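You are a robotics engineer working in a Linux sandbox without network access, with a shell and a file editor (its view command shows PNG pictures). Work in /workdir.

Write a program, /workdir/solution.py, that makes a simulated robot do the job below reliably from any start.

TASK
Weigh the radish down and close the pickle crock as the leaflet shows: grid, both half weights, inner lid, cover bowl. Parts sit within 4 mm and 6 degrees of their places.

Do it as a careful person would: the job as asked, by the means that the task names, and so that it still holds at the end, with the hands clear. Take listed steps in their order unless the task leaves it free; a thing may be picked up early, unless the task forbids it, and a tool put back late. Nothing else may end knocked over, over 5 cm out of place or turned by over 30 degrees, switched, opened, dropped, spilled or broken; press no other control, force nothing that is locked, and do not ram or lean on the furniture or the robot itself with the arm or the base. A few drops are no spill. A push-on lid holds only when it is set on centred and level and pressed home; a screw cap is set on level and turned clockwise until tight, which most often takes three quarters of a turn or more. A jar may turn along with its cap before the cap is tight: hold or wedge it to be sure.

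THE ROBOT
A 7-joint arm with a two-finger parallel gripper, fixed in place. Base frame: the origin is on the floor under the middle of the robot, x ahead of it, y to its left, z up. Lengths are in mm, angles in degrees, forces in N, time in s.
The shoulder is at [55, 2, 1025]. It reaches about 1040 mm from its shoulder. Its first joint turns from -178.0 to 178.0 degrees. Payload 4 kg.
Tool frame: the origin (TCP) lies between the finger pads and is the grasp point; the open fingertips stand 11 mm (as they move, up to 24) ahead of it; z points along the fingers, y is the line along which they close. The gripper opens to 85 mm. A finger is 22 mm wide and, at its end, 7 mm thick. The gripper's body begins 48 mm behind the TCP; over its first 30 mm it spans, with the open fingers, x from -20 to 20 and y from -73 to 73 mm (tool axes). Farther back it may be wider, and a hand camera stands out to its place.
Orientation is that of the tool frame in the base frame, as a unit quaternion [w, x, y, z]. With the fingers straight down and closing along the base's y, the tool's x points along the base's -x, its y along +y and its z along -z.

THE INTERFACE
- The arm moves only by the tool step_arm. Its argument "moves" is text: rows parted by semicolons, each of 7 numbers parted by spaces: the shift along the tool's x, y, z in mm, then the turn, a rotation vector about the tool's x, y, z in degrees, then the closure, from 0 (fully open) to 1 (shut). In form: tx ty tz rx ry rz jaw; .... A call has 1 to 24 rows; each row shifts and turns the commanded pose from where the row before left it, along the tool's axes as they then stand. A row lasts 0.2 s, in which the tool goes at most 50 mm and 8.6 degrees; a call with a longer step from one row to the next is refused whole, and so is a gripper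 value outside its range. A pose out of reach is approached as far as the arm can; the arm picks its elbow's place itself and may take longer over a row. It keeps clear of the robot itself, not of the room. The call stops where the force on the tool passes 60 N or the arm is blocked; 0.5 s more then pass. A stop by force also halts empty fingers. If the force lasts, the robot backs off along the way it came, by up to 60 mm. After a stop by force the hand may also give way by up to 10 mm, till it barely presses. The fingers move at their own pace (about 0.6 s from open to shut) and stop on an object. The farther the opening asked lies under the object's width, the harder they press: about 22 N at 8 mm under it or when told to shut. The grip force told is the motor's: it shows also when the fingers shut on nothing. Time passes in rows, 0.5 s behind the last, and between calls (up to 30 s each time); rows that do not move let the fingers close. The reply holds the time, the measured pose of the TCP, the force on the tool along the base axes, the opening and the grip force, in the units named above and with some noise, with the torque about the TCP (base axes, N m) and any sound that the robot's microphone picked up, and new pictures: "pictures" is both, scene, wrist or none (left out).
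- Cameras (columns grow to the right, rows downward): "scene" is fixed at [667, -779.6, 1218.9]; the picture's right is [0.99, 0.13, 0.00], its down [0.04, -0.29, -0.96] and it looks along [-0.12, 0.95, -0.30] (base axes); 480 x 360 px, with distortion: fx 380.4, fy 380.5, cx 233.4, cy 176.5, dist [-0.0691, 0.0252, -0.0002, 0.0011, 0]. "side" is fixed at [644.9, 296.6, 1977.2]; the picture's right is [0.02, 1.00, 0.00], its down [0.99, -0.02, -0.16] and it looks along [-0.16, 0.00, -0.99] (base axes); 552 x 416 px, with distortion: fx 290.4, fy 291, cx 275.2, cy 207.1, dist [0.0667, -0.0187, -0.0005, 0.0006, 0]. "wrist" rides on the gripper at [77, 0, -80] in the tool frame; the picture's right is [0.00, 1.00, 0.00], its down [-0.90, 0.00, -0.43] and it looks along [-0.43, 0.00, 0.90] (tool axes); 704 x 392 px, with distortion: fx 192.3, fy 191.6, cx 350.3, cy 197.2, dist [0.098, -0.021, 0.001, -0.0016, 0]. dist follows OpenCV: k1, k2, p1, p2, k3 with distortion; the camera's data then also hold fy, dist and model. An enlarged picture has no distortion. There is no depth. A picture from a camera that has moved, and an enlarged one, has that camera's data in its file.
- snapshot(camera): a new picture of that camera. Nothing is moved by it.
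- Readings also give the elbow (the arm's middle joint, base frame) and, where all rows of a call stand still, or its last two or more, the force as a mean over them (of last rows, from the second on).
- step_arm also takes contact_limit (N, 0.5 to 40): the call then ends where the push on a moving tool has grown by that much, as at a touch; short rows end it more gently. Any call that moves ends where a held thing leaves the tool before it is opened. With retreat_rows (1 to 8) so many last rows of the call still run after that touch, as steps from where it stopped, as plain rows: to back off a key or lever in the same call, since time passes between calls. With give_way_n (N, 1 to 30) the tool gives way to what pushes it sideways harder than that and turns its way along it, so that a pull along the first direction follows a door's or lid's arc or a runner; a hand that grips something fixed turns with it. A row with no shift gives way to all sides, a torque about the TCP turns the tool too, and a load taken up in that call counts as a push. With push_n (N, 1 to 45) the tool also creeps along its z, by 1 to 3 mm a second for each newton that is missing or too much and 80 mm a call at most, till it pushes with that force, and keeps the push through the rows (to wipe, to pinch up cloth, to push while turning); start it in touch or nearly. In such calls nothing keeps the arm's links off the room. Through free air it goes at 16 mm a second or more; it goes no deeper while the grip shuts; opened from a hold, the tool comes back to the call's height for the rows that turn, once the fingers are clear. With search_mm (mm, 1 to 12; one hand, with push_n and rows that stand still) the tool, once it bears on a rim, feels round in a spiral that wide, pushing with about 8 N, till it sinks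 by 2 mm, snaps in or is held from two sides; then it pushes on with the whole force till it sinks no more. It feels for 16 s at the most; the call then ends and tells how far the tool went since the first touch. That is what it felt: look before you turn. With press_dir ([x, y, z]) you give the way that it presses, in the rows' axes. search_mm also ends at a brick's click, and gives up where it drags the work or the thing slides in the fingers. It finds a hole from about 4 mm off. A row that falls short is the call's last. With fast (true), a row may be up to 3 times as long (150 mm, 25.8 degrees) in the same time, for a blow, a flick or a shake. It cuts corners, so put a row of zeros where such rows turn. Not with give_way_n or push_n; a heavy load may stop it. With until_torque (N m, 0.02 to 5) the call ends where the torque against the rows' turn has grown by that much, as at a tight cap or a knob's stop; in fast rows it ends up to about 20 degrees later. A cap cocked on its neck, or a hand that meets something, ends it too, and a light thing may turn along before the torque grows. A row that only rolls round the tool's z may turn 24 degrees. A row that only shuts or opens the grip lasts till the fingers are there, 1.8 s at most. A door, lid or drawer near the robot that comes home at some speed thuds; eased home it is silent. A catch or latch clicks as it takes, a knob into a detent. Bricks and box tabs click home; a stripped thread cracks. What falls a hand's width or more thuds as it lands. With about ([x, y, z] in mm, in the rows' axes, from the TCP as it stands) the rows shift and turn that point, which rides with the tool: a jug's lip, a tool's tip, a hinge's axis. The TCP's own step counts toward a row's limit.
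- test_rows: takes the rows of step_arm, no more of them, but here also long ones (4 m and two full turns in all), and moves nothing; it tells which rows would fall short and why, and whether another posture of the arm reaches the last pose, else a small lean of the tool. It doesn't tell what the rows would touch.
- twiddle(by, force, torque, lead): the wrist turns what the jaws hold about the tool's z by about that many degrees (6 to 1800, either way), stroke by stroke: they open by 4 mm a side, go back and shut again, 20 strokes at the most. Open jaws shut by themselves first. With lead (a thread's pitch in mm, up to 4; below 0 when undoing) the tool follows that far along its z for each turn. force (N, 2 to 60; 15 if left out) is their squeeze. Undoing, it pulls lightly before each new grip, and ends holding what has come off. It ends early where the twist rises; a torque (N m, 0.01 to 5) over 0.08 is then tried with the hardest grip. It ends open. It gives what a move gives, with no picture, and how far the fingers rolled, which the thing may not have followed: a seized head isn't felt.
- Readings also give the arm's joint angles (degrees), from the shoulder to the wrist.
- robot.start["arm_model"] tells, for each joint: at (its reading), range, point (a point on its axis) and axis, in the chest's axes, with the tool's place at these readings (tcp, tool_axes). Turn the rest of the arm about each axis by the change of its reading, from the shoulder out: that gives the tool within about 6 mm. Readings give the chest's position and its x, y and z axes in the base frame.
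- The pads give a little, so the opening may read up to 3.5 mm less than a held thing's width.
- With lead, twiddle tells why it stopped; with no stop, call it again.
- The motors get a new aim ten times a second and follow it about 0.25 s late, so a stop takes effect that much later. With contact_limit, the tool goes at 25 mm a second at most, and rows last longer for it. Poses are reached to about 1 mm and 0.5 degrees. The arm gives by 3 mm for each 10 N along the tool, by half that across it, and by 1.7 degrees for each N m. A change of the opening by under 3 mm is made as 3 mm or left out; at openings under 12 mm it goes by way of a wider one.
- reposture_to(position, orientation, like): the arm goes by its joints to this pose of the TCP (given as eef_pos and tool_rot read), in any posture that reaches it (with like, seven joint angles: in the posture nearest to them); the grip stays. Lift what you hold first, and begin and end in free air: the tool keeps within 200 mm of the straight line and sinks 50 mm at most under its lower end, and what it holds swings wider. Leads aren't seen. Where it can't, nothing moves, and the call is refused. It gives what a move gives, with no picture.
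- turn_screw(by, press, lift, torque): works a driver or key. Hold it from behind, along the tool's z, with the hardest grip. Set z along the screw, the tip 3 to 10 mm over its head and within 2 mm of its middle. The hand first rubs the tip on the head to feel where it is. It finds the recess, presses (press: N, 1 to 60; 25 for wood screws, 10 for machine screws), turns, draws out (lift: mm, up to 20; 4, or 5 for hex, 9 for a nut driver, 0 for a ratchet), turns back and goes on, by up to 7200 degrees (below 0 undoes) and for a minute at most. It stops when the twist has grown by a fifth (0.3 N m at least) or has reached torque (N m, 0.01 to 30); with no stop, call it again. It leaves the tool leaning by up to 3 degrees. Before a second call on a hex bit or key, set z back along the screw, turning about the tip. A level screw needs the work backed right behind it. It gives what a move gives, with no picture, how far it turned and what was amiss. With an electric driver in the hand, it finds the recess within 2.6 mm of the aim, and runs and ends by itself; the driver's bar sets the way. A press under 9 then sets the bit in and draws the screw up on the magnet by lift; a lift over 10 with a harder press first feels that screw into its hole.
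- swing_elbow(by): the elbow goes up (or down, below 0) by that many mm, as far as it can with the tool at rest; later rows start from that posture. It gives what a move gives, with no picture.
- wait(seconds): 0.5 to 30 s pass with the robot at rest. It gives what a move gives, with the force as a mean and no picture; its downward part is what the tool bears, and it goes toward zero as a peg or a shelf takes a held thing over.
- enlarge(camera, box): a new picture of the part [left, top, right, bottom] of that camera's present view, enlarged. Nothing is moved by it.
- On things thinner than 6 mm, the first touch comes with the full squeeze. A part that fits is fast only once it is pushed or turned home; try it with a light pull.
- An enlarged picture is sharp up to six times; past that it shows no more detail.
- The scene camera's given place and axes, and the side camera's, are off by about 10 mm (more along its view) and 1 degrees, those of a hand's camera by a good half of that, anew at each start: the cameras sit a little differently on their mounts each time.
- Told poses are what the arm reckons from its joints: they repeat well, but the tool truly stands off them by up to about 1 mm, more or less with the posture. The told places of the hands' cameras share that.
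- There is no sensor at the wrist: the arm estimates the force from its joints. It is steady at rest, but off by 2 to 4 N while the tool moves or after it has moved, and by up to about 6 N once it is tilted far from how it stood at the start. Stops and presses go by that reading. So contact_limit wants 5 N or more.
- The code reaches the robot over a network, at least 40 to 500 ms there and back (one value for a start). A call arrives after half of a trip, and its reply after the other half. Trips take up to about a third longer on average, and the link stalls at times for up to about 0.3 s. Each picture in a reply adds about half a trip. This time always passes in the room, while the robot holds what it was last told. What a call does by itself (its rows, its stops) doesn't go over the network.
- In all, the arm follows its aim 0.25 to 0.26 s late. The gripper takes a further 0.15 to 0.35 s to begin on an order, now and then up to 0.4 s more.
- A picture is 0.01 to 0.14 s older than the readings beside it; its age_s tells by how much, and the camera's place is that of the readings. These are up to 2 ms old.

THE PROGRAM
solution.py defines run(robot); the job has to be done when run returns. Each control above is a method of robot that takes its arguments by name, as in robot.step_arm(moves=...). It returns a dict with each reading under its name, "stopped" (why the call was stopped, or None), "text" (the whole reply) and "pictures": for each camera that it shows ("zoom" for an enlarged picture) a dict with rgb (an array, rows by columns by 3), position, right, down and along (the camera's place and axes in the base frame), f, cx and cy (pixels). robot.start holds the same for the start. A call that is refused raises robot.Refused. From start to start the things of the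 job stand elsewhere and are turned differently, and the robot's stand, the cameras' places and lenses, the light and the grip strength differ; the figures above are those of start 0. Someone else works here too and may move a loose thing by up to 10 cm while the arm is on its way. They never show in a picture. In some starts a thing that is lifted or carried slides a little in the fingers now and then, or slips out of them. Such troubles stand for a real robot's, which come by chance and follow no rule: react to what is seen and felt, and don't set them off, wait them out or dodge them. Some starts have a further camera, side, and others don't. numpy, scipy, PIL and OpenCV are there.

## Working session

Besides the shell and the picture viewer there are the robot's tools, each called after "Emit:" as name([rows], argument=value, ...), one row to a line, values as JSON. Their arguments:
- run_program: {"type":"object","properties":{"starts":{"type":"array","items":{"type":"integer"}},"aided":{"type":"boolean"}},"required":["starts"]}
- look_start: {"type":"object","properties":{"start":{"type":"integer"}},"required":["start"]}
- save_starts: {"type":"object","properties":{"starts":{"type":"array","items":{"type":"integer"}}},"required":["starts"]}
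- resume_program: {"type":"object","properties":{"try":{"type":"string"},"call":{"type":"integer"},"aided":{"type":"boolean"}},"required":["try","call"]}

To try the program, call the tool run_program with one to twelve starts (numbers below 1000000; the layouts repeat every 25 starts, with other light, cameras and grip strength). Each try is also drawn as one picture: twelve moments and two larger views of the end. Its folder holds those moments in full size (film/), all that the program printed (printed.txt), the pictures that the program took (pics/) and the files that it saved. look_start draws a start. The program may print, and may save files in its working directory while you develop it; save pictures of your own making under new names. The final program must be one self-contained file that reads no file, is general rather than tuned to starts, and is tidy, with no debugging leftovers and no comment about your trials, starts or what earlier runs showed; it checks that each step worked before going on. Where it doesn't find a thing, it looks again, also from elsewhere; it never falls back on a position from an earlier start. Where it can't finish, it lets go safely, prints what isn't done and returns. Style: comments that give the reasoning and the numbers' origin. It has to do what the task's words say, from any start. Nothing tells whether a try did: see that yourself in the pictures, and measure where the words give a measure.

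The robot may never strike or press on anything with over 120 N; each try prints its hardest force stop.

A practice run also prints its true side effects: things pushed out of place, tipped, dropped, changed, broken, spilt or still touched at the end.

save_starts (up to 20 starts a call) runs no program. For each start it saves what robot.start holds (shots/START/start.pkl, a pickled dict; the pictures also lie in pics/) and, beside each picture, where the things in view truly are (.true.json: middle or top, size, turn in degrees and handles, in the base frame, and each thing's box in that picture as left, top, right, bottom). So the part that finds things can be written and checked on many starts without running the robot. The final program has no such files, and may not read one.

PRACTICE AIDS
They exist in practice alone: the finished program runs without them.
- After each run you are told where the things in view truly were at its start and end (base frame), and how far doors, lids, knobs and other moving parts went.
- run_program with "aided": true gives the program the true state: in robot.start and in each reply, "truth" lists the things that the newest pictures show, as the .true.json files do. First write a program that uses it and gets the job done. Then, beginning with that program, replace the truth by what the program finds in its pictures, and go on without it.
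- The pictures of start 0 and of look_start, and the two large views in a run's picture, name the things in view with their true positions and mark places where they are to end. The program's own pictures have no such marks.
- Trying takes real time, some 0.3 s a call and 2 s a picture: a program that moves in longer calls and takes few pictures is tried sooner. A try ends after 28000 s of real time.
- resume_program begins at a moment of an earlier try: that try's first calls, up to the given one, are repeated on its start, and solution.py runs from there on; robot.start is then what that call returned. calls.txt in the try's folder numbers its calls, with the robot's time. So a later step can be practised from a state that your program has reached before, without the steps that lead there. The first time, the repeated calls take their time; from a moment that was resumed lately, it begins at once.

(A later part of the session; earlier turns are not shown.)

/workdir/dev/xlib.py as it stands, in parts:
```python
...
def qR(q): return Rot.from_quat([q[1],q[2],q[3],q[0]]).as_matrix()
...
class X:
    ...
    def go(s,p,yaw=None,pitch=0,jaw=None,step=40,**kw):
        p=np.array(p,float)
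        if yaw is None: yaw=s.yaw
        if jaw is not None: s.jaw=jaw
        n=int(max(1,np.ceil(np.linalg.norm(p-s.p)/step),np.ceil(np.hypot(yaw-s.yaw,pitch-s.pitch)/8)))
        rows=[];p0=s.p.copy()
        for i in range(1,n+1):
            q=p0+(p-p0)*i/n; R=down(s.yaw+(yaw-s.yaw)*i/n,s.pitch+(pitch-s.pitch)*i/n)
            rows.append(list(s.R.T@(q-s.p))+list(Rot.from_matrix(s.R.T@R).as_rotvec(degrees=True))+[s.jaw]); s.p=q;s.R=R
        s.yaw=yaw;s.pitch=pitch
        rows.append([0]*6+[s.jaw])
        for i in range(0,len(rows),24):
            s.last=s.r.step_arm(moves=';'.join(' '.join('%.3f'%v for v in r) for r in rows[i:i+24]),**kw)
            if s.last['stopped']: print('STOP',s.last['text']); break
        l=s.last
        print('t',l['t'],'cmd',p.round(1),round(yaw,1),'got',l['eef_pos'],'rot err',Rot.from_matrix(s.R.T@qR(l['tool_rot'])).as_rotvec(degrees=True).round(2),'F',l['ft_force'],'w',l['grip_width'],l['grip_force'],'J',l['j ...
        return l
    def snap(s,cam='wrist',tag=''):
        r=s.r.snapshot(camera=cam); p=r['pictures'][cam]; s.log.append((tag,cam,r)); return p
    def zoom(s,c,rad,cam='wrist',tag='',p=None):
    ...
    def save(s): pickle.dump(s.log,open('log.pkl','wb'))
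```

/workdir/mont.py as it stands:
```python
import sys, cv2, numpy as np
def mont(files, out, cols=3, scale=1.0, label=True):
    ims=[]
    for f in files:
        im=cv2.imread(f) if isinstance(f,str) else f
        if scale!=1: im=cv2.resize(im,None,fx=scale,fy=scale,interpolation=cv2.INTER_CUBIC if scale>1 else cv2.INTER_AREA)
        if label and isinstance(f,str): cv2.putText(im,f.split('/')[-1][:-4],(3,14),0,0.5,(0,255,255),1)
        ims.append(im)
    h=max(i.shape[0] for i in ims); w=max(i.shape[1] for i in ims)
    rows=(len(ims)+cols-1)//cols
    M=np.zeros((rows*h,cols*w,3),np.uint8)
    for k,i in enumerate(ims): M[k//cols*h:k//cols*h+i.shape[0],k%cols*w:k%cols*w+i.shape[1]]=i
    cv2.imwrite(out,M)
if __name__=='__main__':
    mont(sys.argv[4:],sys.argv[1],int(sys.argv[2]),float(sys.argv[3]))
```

View /workdir/tmp/m.png

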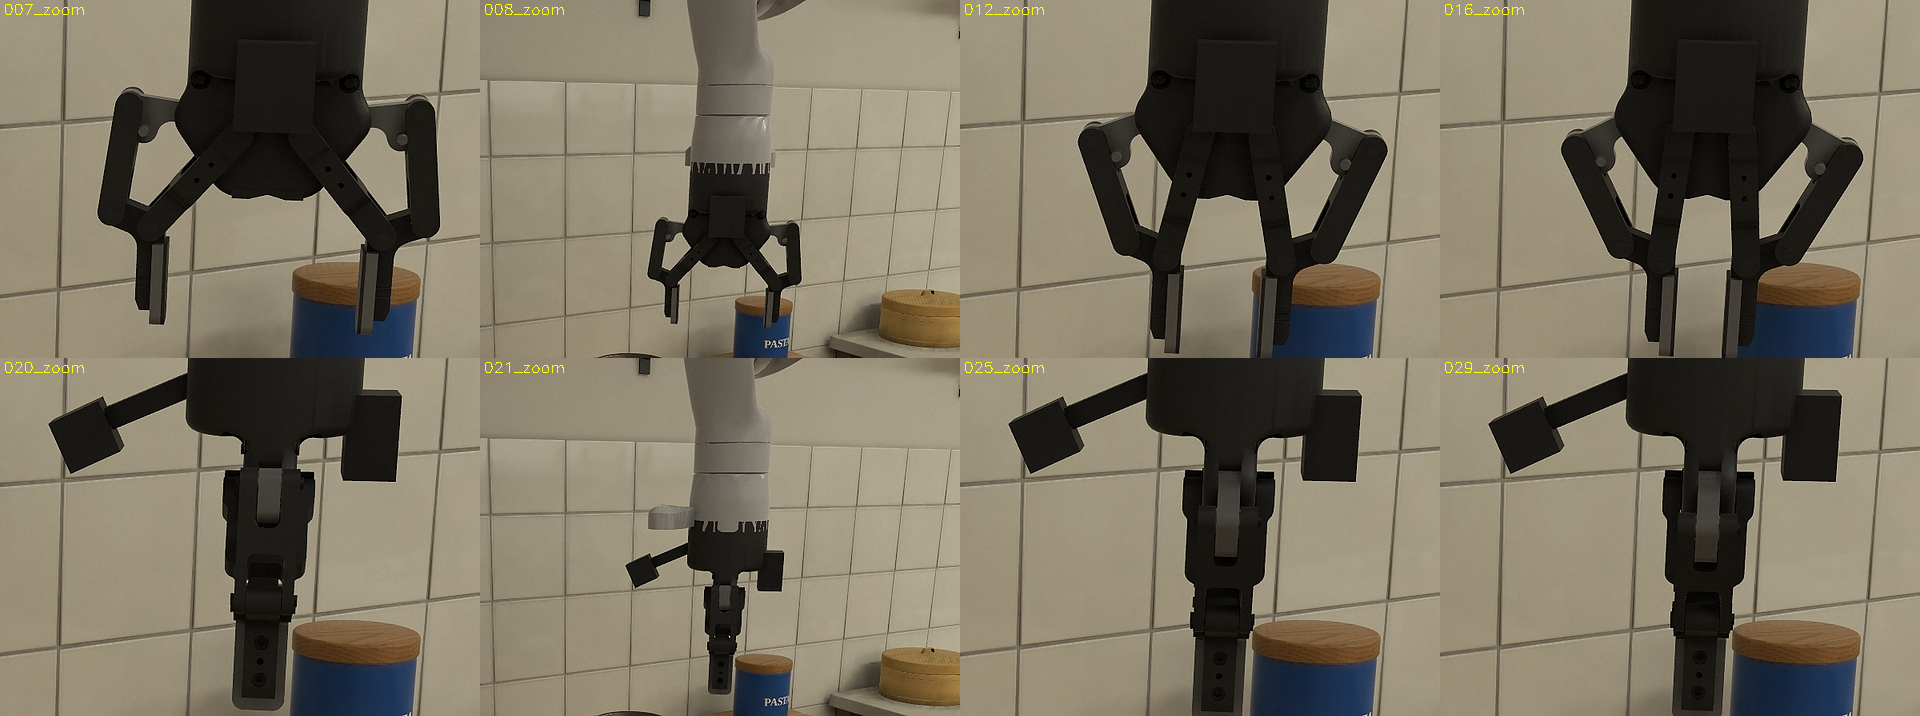

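View /workdir/tmp/m2.png

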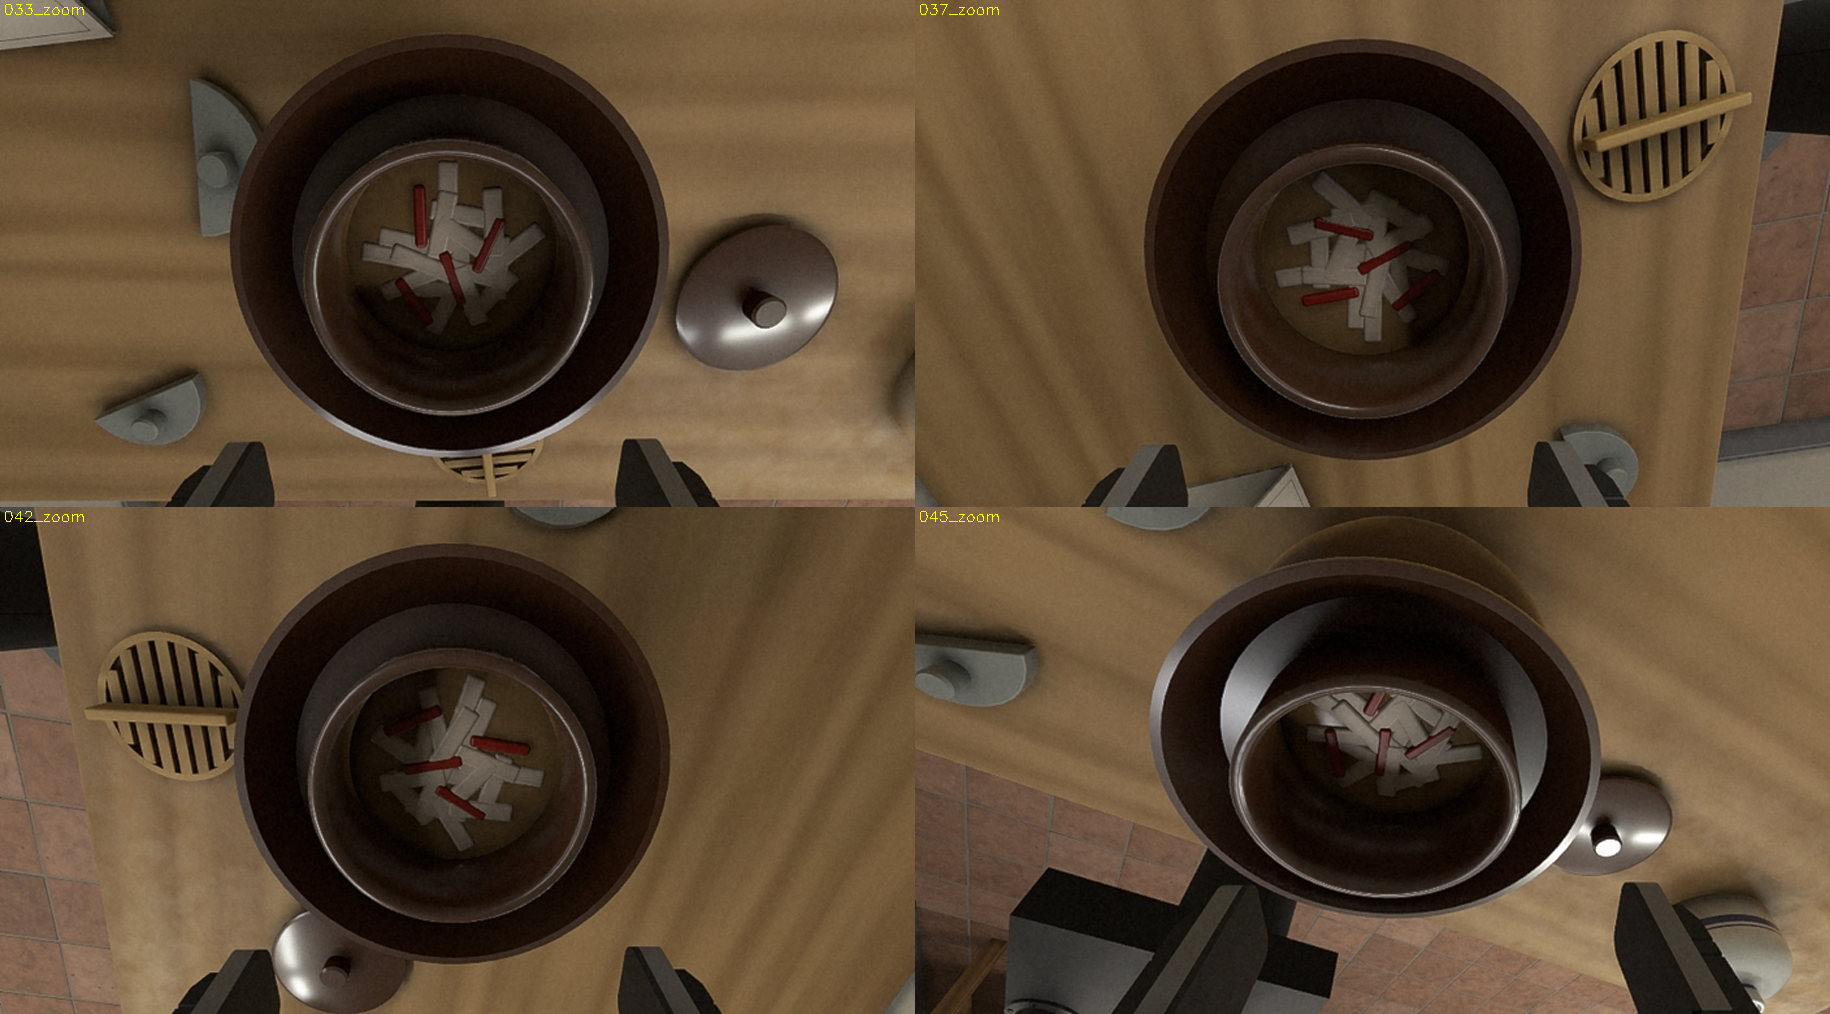

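```bash
cd /workdir; python3 - <<'E'
s=open('dev/xlib.py').read()
s=s.replace("""        l=s.last
        print('t'""","""        l=s.last
        if np.linalg.norm(np.array(l['eef_pos'])-s.p)>3 or Rot.from_matrix(s.R.T@qR(l['tool_rot'])).magnitude()>0.02:
            print('SHORT',l['stopped'],l['text'][:300]); s.p=np.array(l['eef_pos']); s.R=qR(l['tool_rot'])
            y=np.degrees(np.arctan2(-s.R[0,1],s.R[1,1]))+180; s.yaw+=(y-s.yaw+180)%360-180
        print('t'""")
open('dev/xlib.py','w').write(s)
E
cat > dev/e1.py <<'E'
def run(robot):
    x=X(robot)
    T={'crock':(480,-150,900,100,1000),'grid':(446,55,750,58,850),'w1':(492,319,755,55,850),'lid':(546,-351,750,63,850),'bowl':(543,-583,790,85,900)}
    T={'crock':(480,-100,900,100,990),'grid':(308,69,750,58,850),'w1':(399,213,755,55,850),'lid':(331,-351,750,63,850),'bowl':(552,-313,790,85,900)}
    x.go([450,0,1050],0)
    for k,(a,b,c,r,h) in T.items():
        az=x.az([a,b])
        x.go([a,b,1000],az)
        for dy in (0,-110,110):
            yaw=az+dy; d=np.array([np.cos(np.radians(yaw)),np.sin(np.radians(yaw)),0])
            if k!='crock':
                x.go(np.array([a,b,h+95]),yaw)
                if k=='bowl' or k=='grid': 
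                    x.zoom([a,b,c],r,tag=k); continue
            x.go(np.array([a,b,h])-12*d,yaw)
            x.zoom([a,b,c],r,tag=k)
            if k!='crock': x.go(np.array([a,b,h+95]),yaw)
        x.go([a,b,1000],az)
    # low oblique views with the camera nearly level
    for k,yaw,dist,z,pitch in (('w1',-10,60,800,-35),('grid',-70,60,800,-35),('lid',-100,70,800,-35),('bowl',-70,110,860,-40),('crock',-100,120,950,-35)):
        a,b,c,r,h=T[k]; d=np.array([np.cos(np.radians(yaw)),np.sin(np.radians(yaw)),0])
        x.go(np.array([a,b,1000])+dist*d,yaw,pitch)
        if k in('w1','crock'): 
            x.go(np.array([a,b,z])+dist*d,yaw,pitch)
            x.zoom([a,b,c],r,tag=k)
            x.go(np.array([a,b,1000])+dist*d,yaw,pitch)
    p=x.snap('scene')
    for k,(a,b,c,r,h) in T.items(): x.zoom([a,b,c if k!='crock' else 830],r if k!='crock' else 110,'scene',k,p)
    x.save()
E
cat dev/xlib.py dev/e1.py > solution.py
```

```text
(no output)
```

Emit:
run_program(starts=[12])

```text
start 12: the program ran to its end; ended at 131 s after 92 calls; force stops 0; side effects: none; picture: runs/006_start12/film.png
truly, at the start (base frame, mm): bamboo grid middle [308.0, 69.0, 754.0], turned 96.0 degrees; half weight middle [399.0, 213.0, 756.0], turned 62.0 degrees; half weight middle [328.0, 379.0, 756.0], turned -30.0 degrees; inner lid middle [331.0, -351.0, 755.0], turned -37.0 degrees; cover bowl middle [552.0, -313.0, 784.0], turned -73.0 degrees; pickle crock middle [480.0, -100.0, 824.0], turned -90.0 degrees
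truly, at the end (base frame, mm): bamboo grid middle [308.0, 69.0, 754.0], turned 96.0 degrees; half weight middle [399.0, 213.0, 756.0], turned 62.0 degrees; half weight middle [328.0, 379.0, 756.0], turned -30.0 degrees; inner lid middle [331.0, -351.0, 755.0], turned -37.0 degrees; cover bowl middle [552.0, -313.0, 784.0], turned -73.0 degrees; pickle crock middle [480.0, -100.0, 824.0], turned -90.0 degrees
  -0.13] F [-2.3, 0.0, 0.1] w 85.3 0.0 J [1.8, 48.4, -35.1, 58.8, 2.6, 105.8, -42.9]
t 116.8 cmd [458.1 202.6 800. ] -10 got [457.5, 202.3, 799.1] rot err [-0.16  0.07 -0.08] F [-2.7, 1.2, 2.2] w 85.3 0.0 J [2.0, 61.7, -31.0, 71.2, 7.9, 81.7, -38.4]
w1 [289, 168, 409, 289] 3.27 times; it has an f, cx and cy of its own (390, 704, 3) 628.7 355.7 95.5
t 118.8 cmd [ 458.1  202.6 1000. ] -10 got [458.4, 202.6, 1000.2] rot err [-0.01  0.31 -0.02] F [-2.4, 1.1, -0.9] w 85.3 0.0 J [2.3, 48.1, -34.0, 58.7, 2.0, 105.8, -42.4]
t 121.2 cmd [ 328.5   12.6 1000. ] -70 got [328.7, 12.3, 999.8] rot err [ 0.13  0.08 -0.03] F [-0.4, 1.6, -0.4] w 85.3 0.0 J [-43.8, 16.1, -23.1, 109.6, -20.0, 79.9, -41.9]
t 124.2 cmd [ 318.8 -419.9 1000. ] -100 got [319.5, -420.0, 999.5] rot err [-0.22  0.09 -0.16] F [-0.3, -0.6, 0.1] w 85.3 0.0 J [-70.8, 50.9, -5.1, 46.2, -15.4, 112.3, -35.4]
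SHORT None t: 125.9
eef_pos: [363.4, -419.5, 999.6]
tool_rot: [0.227, -0.642, 0.703, 0.207]
ft_force: [-0.5, 0.5, 1.1]
ft_torque: [-0.28, 0.06, -0.31]
grip_width: 85.3
grip_force: 0.1
joint angles: [-70.3, 58.1, -22.7, 34.1, -4.5, 117.6, -43.2]
elbow: [174.0, -337.1, 1249.0]
out of reach, approached as far as 
t 125.9 cmd [ 589.6 -416.4 1000. ] -70 got [363.4, -419.5, 999.6] rot err [0. 0. 0.] F [-0.5, 0.5, 1.1] w 85.3 0.1 J [-70.3, 58.1, -22.7, 34.1, -4.5, 117.6, -43.2]
t 128.0 cmd [ 459.2 -218.2 1000. ] -100 got [459.3, -217.5, 1000.3] rot err [-0.19  0.07 -0.07] F [-1.2, -2.0, 1.1] w 85.3 0.1 J [-61.4, 38.5, -26.7, 74.7, -14.2, 87.2, -59.7]
t 129.2 cmd [ 459.2 -218.2  950. ] -100 got [459.7, -217.7, 950.3] rot err [-0.19  0.07 -0.07] F [0.6, -0.8, 1.9] w 85.3 0.0 J [-61.9, 41.8, -27.3, 79.1, -12.7, 80.3, -57.7]
crock [266, 161, 435, 336] 2.30 times; it has an f, cx and cy of its own (390, 704, 3) 442.6 351.1 83.3
t 130.5 cmd [ 459.2 -218.2 1000. ] -100 got [459.1, -218.0, 1000.8] rot err [-0.18  0.22 -0.08] F [0.9, -0.3, 0.9] w 85.3 0.0 J [-61.6, 38.6, -27.2, 74.6, -14.0, 87.2, -59.9]
crock [236, 146, 311, 221] 4.77 times; it has an f, cx and cy of its own (358, 480, 3) 2172.2 48.1 145.6
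grid [174, 186, 212, 225] 9.18 times; it has an f, cx and cy of its own (358, 480, 3) 4178.7 611.6 -87.5
w1 [176, 170, 209, 202] 11.21 times; it has an f, cx and cy of its own (358, 480, 3) 5101.1 698.9 72.4
lid [271, 228, 324, 282] 6.57 times; it has an f, cx and cy of its own (358, 480, 3) 2992.2 -183.4 -338.9
bowl [315, 181, 379, 244] 5.64 times; it has an f, cx and cy of its own (358, 480, 3) 2567.6 -404.2 -25.5
```

```bash
cd /workdir; F=$(ls runs/006_start12/pics/*zoom.png); python3 mont.py tmp/m.png 3 0.9 $(echo "$F" | sed -n '4,17p'); python3 mont.py tmp/m2.png 3 1.3 $(echo "$F" | sed -n '18,22p'); grep '^t' runs/006_start12/printed.txt | cut -c1-130 | head -30
```

```text
t 5.3 cmd [ 450.    0. 1050.] 0 got [450.0, 0.8, 1050.6] rot err [ 0.    0.   -0.11] F [-3.9, -0.5, 1.3] w 85.3 0.0 J [-24.6, 14.2
t 6.7 cmd [ 480. -100. 1000.] -13.4 got [480.2, -100.5, 1000.4] rot err [ 0.09 -0.24  0.05] F [-3.0, 0.0, 1.0] w 85.3 0.0 J [-30.7
t 7.7 cmd [468.3 -97.2 990. ] -13.4 got [468.9, -97.2, 990.7] rot err [-0.01 -0.11  0.05] F [-2.6, 0.1, 2.1] w 85.3 0.0 J [-31.0, 
t 11.4 cmd [486.6 -90.  990. ] -123.4 got [487.2, -90.0, 991.2] rot err [ 0.31 -0.09 -0.01] F [-3.7, 1.6, 1.0] w 85.3 0.1 J [-13.1
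t 18.5 cmd [ 481.4 -111.9  990. ] 96.6 got [481.7, -112.0, 991.1] rot err [-0.16 -0.01 -0.04] F [-2.5, 0.3, 2.3] w 85.3 0.1 J [-48
t 22.2 cmd [ 480. -100. 1000.] -13.4 got [480.3, -100.0, 1000.8] rot err [ 0.34 -0.04 -0.07] F [-3.1, -0.6, -0.4] w 85.3 0.1 J [-3
t 24.4 cmd [ 308.   69. 1000.] 15.5 got [308.1, 69.1, 1000.1] rot err [ 0.    0.   -0.08] F [-2.9, 0.0, 1.3] w 85.3 0.0 J [-24.3, 
t 25.5 cmd [308.  69. 945.] 15.5 got [307.9, 69.1, 945.4] rot err [ 0.02 -0.11  0.03] F [-1.9, -0.2, 2.2] w 85.3 0.0 J [-22.1, 2.7
t 29.3 cmd [308.  69. 945.] -94.5 got [308.5, 68.5, 945.6] rot err [0.   0.   0.01] F [-2.4, -0.1, 0.7] w 85.3 0.1 J [-15.2, 2.2, 
t 36.4 cmd [308.  69. 945.] 125.5 got [308.4, 69.1, 945.3] rot err [-0.26  0.    0.06] F [-1.9, -2.7, 0.6] w 85.3 0.0 J [-29.0, 3.
t 40.1 cmd [ 308.   69. 1000.] 15.5 got [308.4, 68.6, 999.5] rot err [-0.11 -0.02 -0.08] F [-3.1, 1.8, 0.4] w 85.3 0.1 J [-35.1, -
t 41.9 cmd [ 399.  213. 1000.] 32.1 got [399.7, 213.6, 999.7] rot err [-0.22 -0.06  0.09] F [-3.3, -0.8, 1.0] w 85.3 0.2 J [-4.9, 
t 43.1 cmd [399. 213. 945.] 32.1 got [399.1, 213.5, 944.7] rot err [-0.22 -0.06  0.09] F [-3.1, -0.1, 2.8] w 85.3 0.0 J [-3.2, 27.
t 44.4 cmd [388.8 206.6 850. ] 32.1 got [388.6, 206.6, 849.2] rot err [-0.22 -0.06  0.09] F [-3.4, -0.8, 1.4] w 85.3 0.0 J [1.7, 3
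t 46.0 cmd [399. 213. 945.] 32.1 got [399.1, 212.6, 944.9] rot err [-0.25  0.05  0.09] F [-2.5, 0.1, 1.0] w 85.3 0.0 J [-3.0, 26.8
t 49.5 cmd [399. 213. 945.] -77.9 got [399.5, 212.8, 945.0] rot err [ 0.11 -0.23 -0.04] F [-2.0, 0.5, 1.3] w 85.3 0.0 J [14.1, 20.
t 50.9 cmd [396.5 224.7 850. ] -77.9 got [396.9, 224.5, 849.5] rot err [ 0.02 -0.16 -0.2 ] F [-2.2, -0.6, 0.7] w 85.3 0.0 J [19.5,
t 52.4 cmd [399. 213. 945.] -77.9 got [399.2, 212.4, 945.0] rot err [ 0.11 -0.23 -0.2 ] F [-4.4, -2.2, 1.6] w 85.3 0.2 J [14.1, 20
t 59.4 cmd [399. 213. 945.] 142.1 got [399.5, 212.6, 944.7] rot err [-0.22  0.07 -0.05] F [-3.2, -0.9, 0.8] w 85.3 0.0 J [-15.2, 4
t 60.7 cmd [408.5 205.6 850. ] 142.1 got [408.4, 205.8, 849.7] rot err [-0.22  0.07  0.06] F [-2.5, 0.9, 1.8] w 85.3 0.0 J [-12.0,
t 62.3 cmd [399. 213. 945.] 142.1 got [399.1, 213.0, 944.7] rot err [0.   0.   0.06] F [-2.9, 0.2, 1.2] w 85.3 0.0 J [-14.9, 43.1,
t 65.8 cmd [ 399.  213. 1000.] 32.1 got [399.3, 213.1, 1000.0] rot err [0.11 0.03 0.09] F [-3.5, -0.4, 0.5] w 85.3 0.1 J [-5.9, 23
t 69.6 cmd [ 331. -351. 1000.] -52.3 got [331.6, -351.3, 999.9] rot err [-0.2  -0.16 -0.02] F [-2.4, -0.8, 0.1] w 85.3 0.0 J [-65.
t 70.8 cmd [ 331. -351.  945.] -52.3 got [331.4, -351.1, 944.5] rot err [-0.1   0.05 -0.12] F [-2.7, 0.7, 2.9] w 85.3 0.1 J [-66.1
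t 72.1 cmd [ 323.7 -341.5  850. ] -52.3 got [324.8, -342.0, 849.2] rot err [-0.1   0.05 -0.12] F [-3.3, -0.4, 4.6] w 85.3 0.0 J [-
t 73.7 cmd [ 331. -351.  945.] -52.3 got [332.0, -350.9, 945.4] rot err [-0.05  0.15 -0.12] F [-2.8, 0.9, 1.3] w 85.3 0.1 J [-66.1
t 77.2 cmd [ 331. -351.  945.] -162.3 got [331.9, -351.6, 944.5] rot err [ 0.15 -0.21 -0.05] F [-2.4, -1.6, 1.1] w 85.3 0.1 J [-47
t 78.7 cmd [ 342.4 -347.4  850. ] -162.3 got [343.4, -346.9, 849.5] rot err [-0.11 -0.02 -0.05] F [-4.1, -0.8, 1.1] w 85.3 0.1 J [
t 80.3 cmd [ 331. -351.  945.] -162.3 got [332.0, -351.5, 945.0] rot err [ 0.02 -0.11 -0.05] F [-2.5, 0.6, 1.5] w 85.3 0.0 J [-47.
t 87.2 cmd [ 331. -351.  945.] 57.7 got [331.9, -351.2, 944.5] rot err [ 0.01 -0.26  0.03] F [-2.8, -0.9, 0.9] w 85.3 0.0 J [-82.9
```

View /workdir/tmp/m.png

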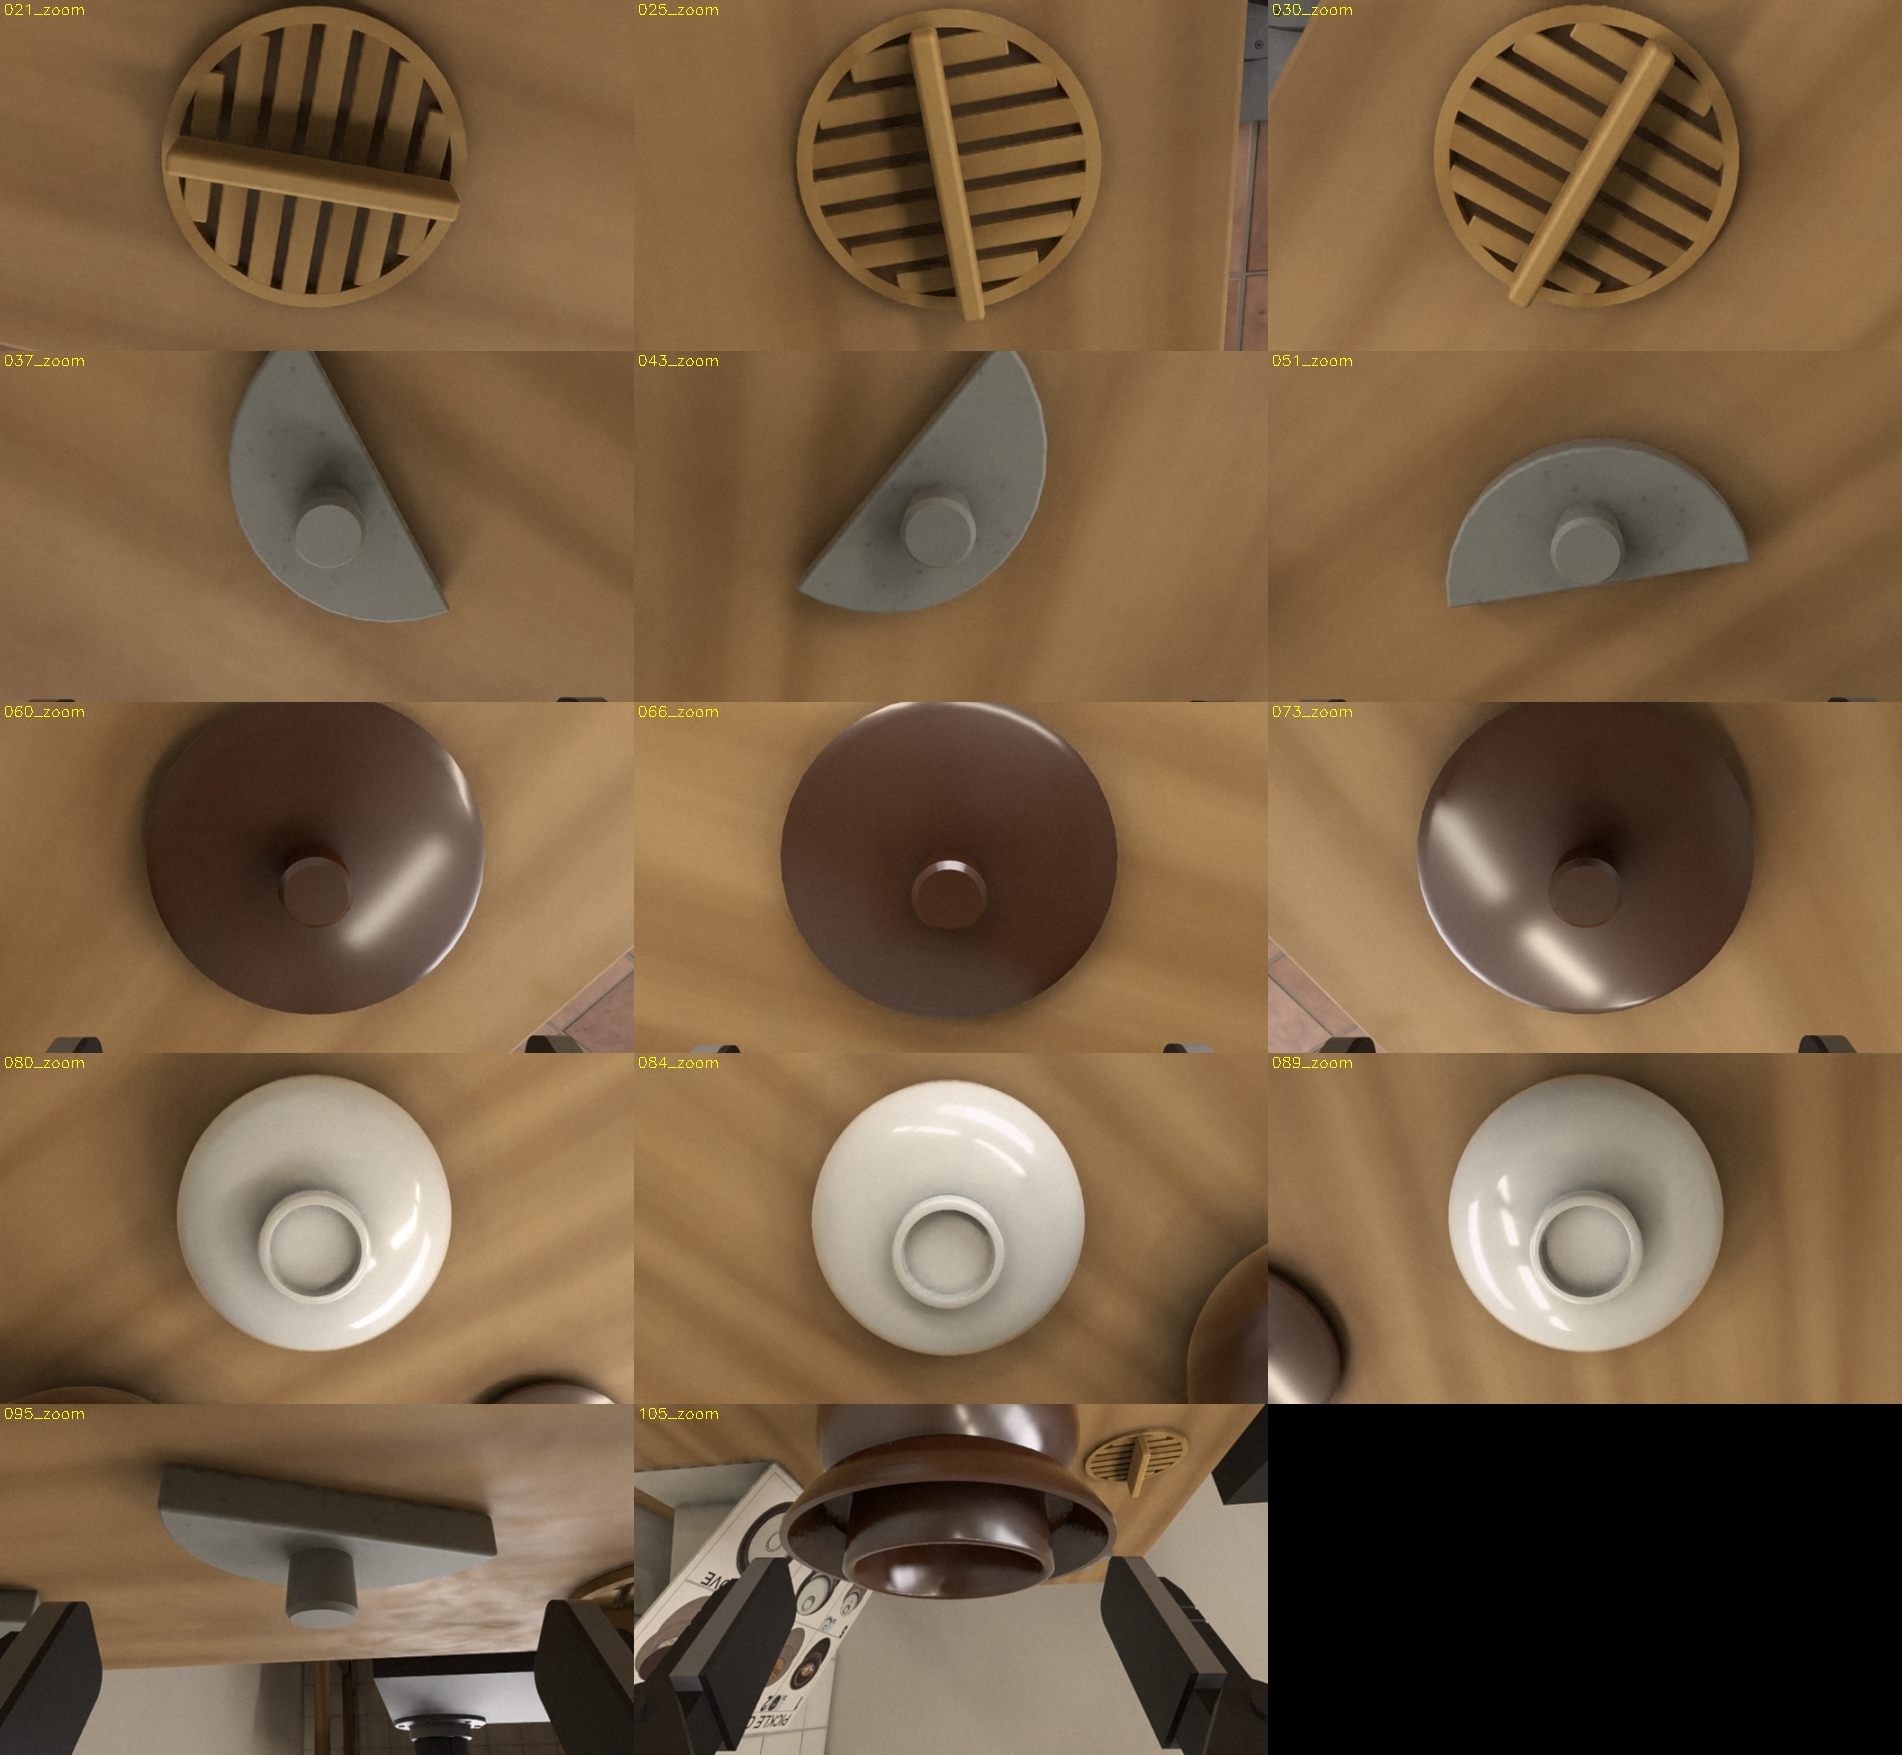

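View /workdir/tmp/m2.png

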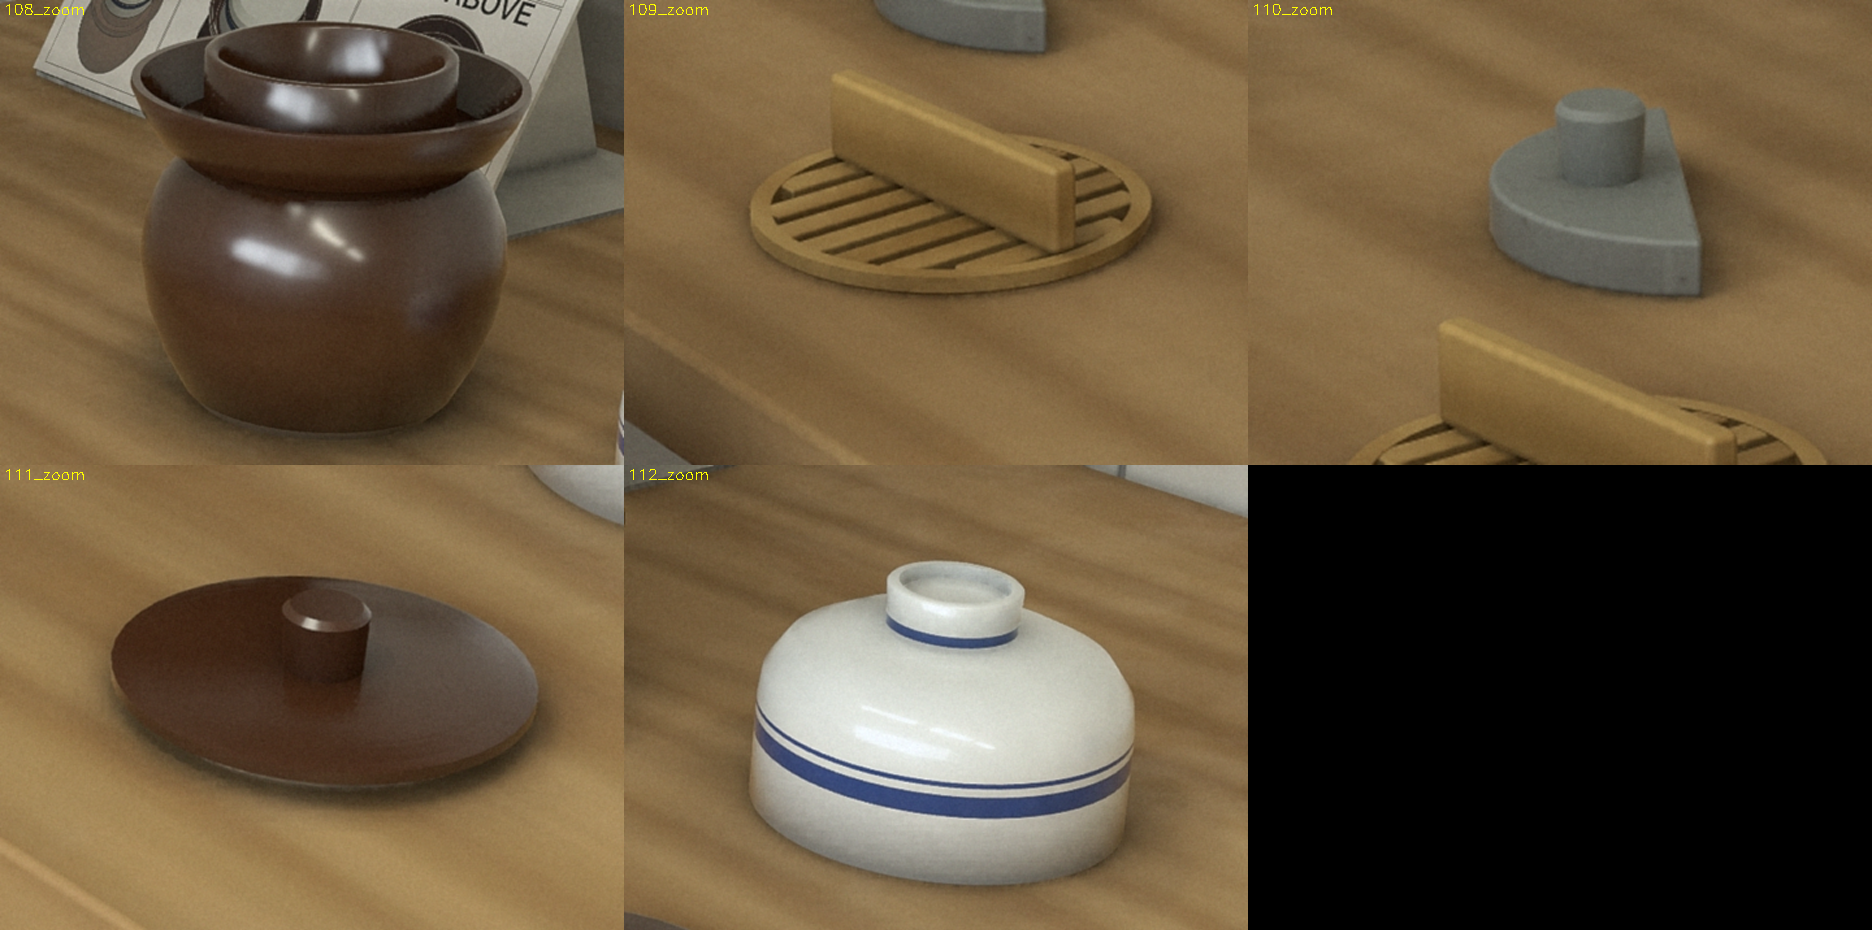

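```bash
cd /workdir; cat > dev/meas.py <<'E'
import sys; sys.path.insert(0,'dev')
from xlib import *
from scipy.optimize import least_squares
from scipy.ndimage import map_coordinates
def load(run):
    L=pickle.load(open(run+'/log.pkl','rb')); out=[]
    for tag,c,r in L:
        if c=='zoom':
            p=r['pictures']['zoom']; v=dict(p); v['tag']=tag; v['cam']='wrist' if p['rgb'].shape[1]>600 else 'scene'
            R=np.array([p['right'],p['down'],p['along']]).T; u,_,w=np.linalg.svd(R); v['R']=u@w
            v['im']=cv2.GaussianBlur(np.sqrt(p['rgb'].astype(np.float32))*16,(0,0),0.8); v['state']=r['state']; out.append(v)
    return out
def campose(v,c):
    R=v['R']@Rot.from_rotvec(c[3:],degrees=True).as_matrix(); return v['position']+v['R']@c[:3],R
def pr(v,c,X):
    o,R=campose(v,c); Y=(X-o)@R; return np.c_[v['f']*Y[:,0]/Y[:,2]+v['cx'],v['f']*Y[:,1]/Y[:,2]+v['cy']]
def circ(c,r,z,n=90,a0=0,a1=360):
    a=np.radians(np.linspace(a0,a1,n,endpoint=(a1-a0<360))); return np.c_[c[0]+r*np.cos(a),c[1]+r*np.sin(a),0*a+z],np.c_[-np.sin(a),np.cos(a),0*a]
def line(a,b,n=20):
    a,b=np.array(a,float),np.array(b,float); t=np.linspace(.05,.95,n)[:,None]; return a+(b-a)*t,np.tile((b-a)/np.linalg.norm(b-a),(n,1))
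def measure(v,c,P,T,L):
    p=pr(v,c,P); t=pr(v,c,P+.1*T)-p; t/=np.linalg.norm(t,axis=1)[:,None]; n=np.c_[t[:,1],-t[:,0]]
    s=np.arange(-L-1,L+1.01,.5); prof=0
    for k in (-2,-1,0,1,2):
        q=p[:,None]+n[:,None]*s[None,:,None]+k*t[:,None]
        prof=prof+np.stack([map_coordinates(v['im'][...,ch],[q[...,1],q[...,0]],order=1,mode='nearest') for ch in range(3)],-1)/5
    g=np.linalg.norm(prof[:,2:]-prof[:,:-2],axis=-1); s=s[1:-1]
    w=g*np.exp(-.5*(s/L)**2); i=np.clip(w.argmax(1),1,len(s)-2); r=np.arange(len(p))
    a,b,d=g[r,i-1],g[r,i],g[r,i+1]; off=s[i]+.5*np.clip(.5*(a-d)/(a-2*b+d-1e-9),-1,1)
    H,W=v['im'].shape[:2]
    ok=(b>3)&(b>=a)&(b>=d)&(p[:,0]>3)&(p[:,1]>3)&(p[:,0]<W-4)&(p[:,1]<H-4)
    return p+n*off[:,None],n,ok
def fit(views,model,par,free,Ls=(20,12,8,5,3,3),prior=None):
    def cal(q,v): return np.array([q[(('w' if v['cam']=='wrist' else 's')+str(i))] for i in range(6)])
    for L in Ls:
        M=[]
        for v in views:
            P,T,vis=model(par,v,campose(v,cal(par,v))[0]); m,n,ok=measure(v,cal(par,v),P,T,L); M.append((m,n,ok&vis))
        def res(x):
            q=dict(par); q.update(zip(free,x)); out=[]
            for v,(m,n,ok) in zip(views,M):
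                P,_,_=model(q,v,campose(v,cal(q,v))[0]); out.append((((pr(v,cal(q,v),P)-m)*n).sum(1))[ok])
            out.append([(q[k]-m0)/sd for k,(m0,sd) in (prior or {}).items()])
            return np.concatenate(out)
        r=least_squares(res,[par[k] for k in free],loss='cauchy',f_scale=max(.6,L/4),max_nfev=15); par.update(zip(free,r.x))
    print('med res',np.median(abs(r.fun)).round(2),{k:round(float(par[k]),2) for k in free})
    return par
def draw(views,model,par,out,cols=2,sc=1.4):
    ims=[]
    for v in views:
        c=np.array([par[(('w' if v['cam']=='wrist' else 's')+str(i))] for i in range(6)])
        im=cv2.resize((255*(v['rgb'][...,::-1]/255.)**.7).astype(np.uint8),None,fx=sc,fy=sc,interpolation=cv2.INTER_CUBIC)
        P,T,vis=model(par,v,campose(v,c)[0])
        for q in (pr(v,c,P)[vis]+.5)*sc-.5: cv2.circle(im,tuple(np.round(q*16).astype(int)),10,(0,255,0),-1,cv2.LINE_AA,4)
        ims.append(im)
    sys.path.insert(0,'.'); from mont import mont; mont(ims,out,cols)
def cat(parts):
    return np.vstack([p[0] for p in parts]),np.vstack([p[1] for p in parts]),np.concatenate([p[2] if len(p)>2 else np.ones(len(p[0]),bool) for p in parts])
E
cat > dev/m1.py <<'E'
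from meas import *
V=load('runs/006_start12'); W=[v for v in V if v['cam']=='wrist']
par={c+str(i):0. for c in 'ws' for i in range(6)}
par.update(cx=480,cy=-100,cr=92,cz=898,lx=331,ly=-351,lr=58,lz=748,gx=308,gy=69,gr=50.5,gz=744,gri=46,bx=552,by=-313,br=67,bz=770)
def model(q,v,o):
    t=v['tag']
    if t=='crock': return cat([circ((q['cx'],q['cy']),q['cr'],q['cz'])])
    if t=='lid': return cat([circ((q['lx'],q['ly']),q['lr'],q['lz'])])
    if t=='grid': return cat([circ((q['gx'],q['gy']),q['gr'],q['gz'])])
    if t=='bowl': return cat([circ((q['bx'],q['by']),q['br'],q['bz'])])
use=[v for v in W[:-1] if v['tag'] in('crock','lid','grid','bowl')]
ws=['w%d'%i for i in range(6)]
pri={k:(0,10 if int(k[1])<3 else 1) for k in ws}
fit([v for v in use if v['tag'] in('crock','lid')],model,par,ws+['cz'],prior=pri,Ls=(25,15,8,4))
fit(use,model,par,ws+['cz','bz','cx','cy','lx','ly','gx','gy','bx','by'],prior=pri,Ls=(8,5,3,3))
draw(use[::3]+[W[-1]],model,par,'tmp/m.png')
pickle.dump(par,open('tmp/par.pkl','wb'))
E
python3 dev/m1.py
```

```text
med res 0.99 {'w0': 19.48, 'w1': -3.61, 'w2': 9.61, 'w3': -2.05, 'w4': -6.96, 'w5': 12.69, 'cz': 890.3}
med res 0.59 {'w0': 16.52, 'w1': -5.29, 'w2': 8.98, 'w3': -2.3, 'w4': -5.69, 'w5': 9.67, 'cz': 889.3, 'bz': 769.59, 'cx': 480.82, 'cy': -99.88, 'lx': 331.63, 'ly': -351.03, 'gx': 308.71, 'gy': 69.82, 'bx': 551.86, 'by': -313.87}
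```

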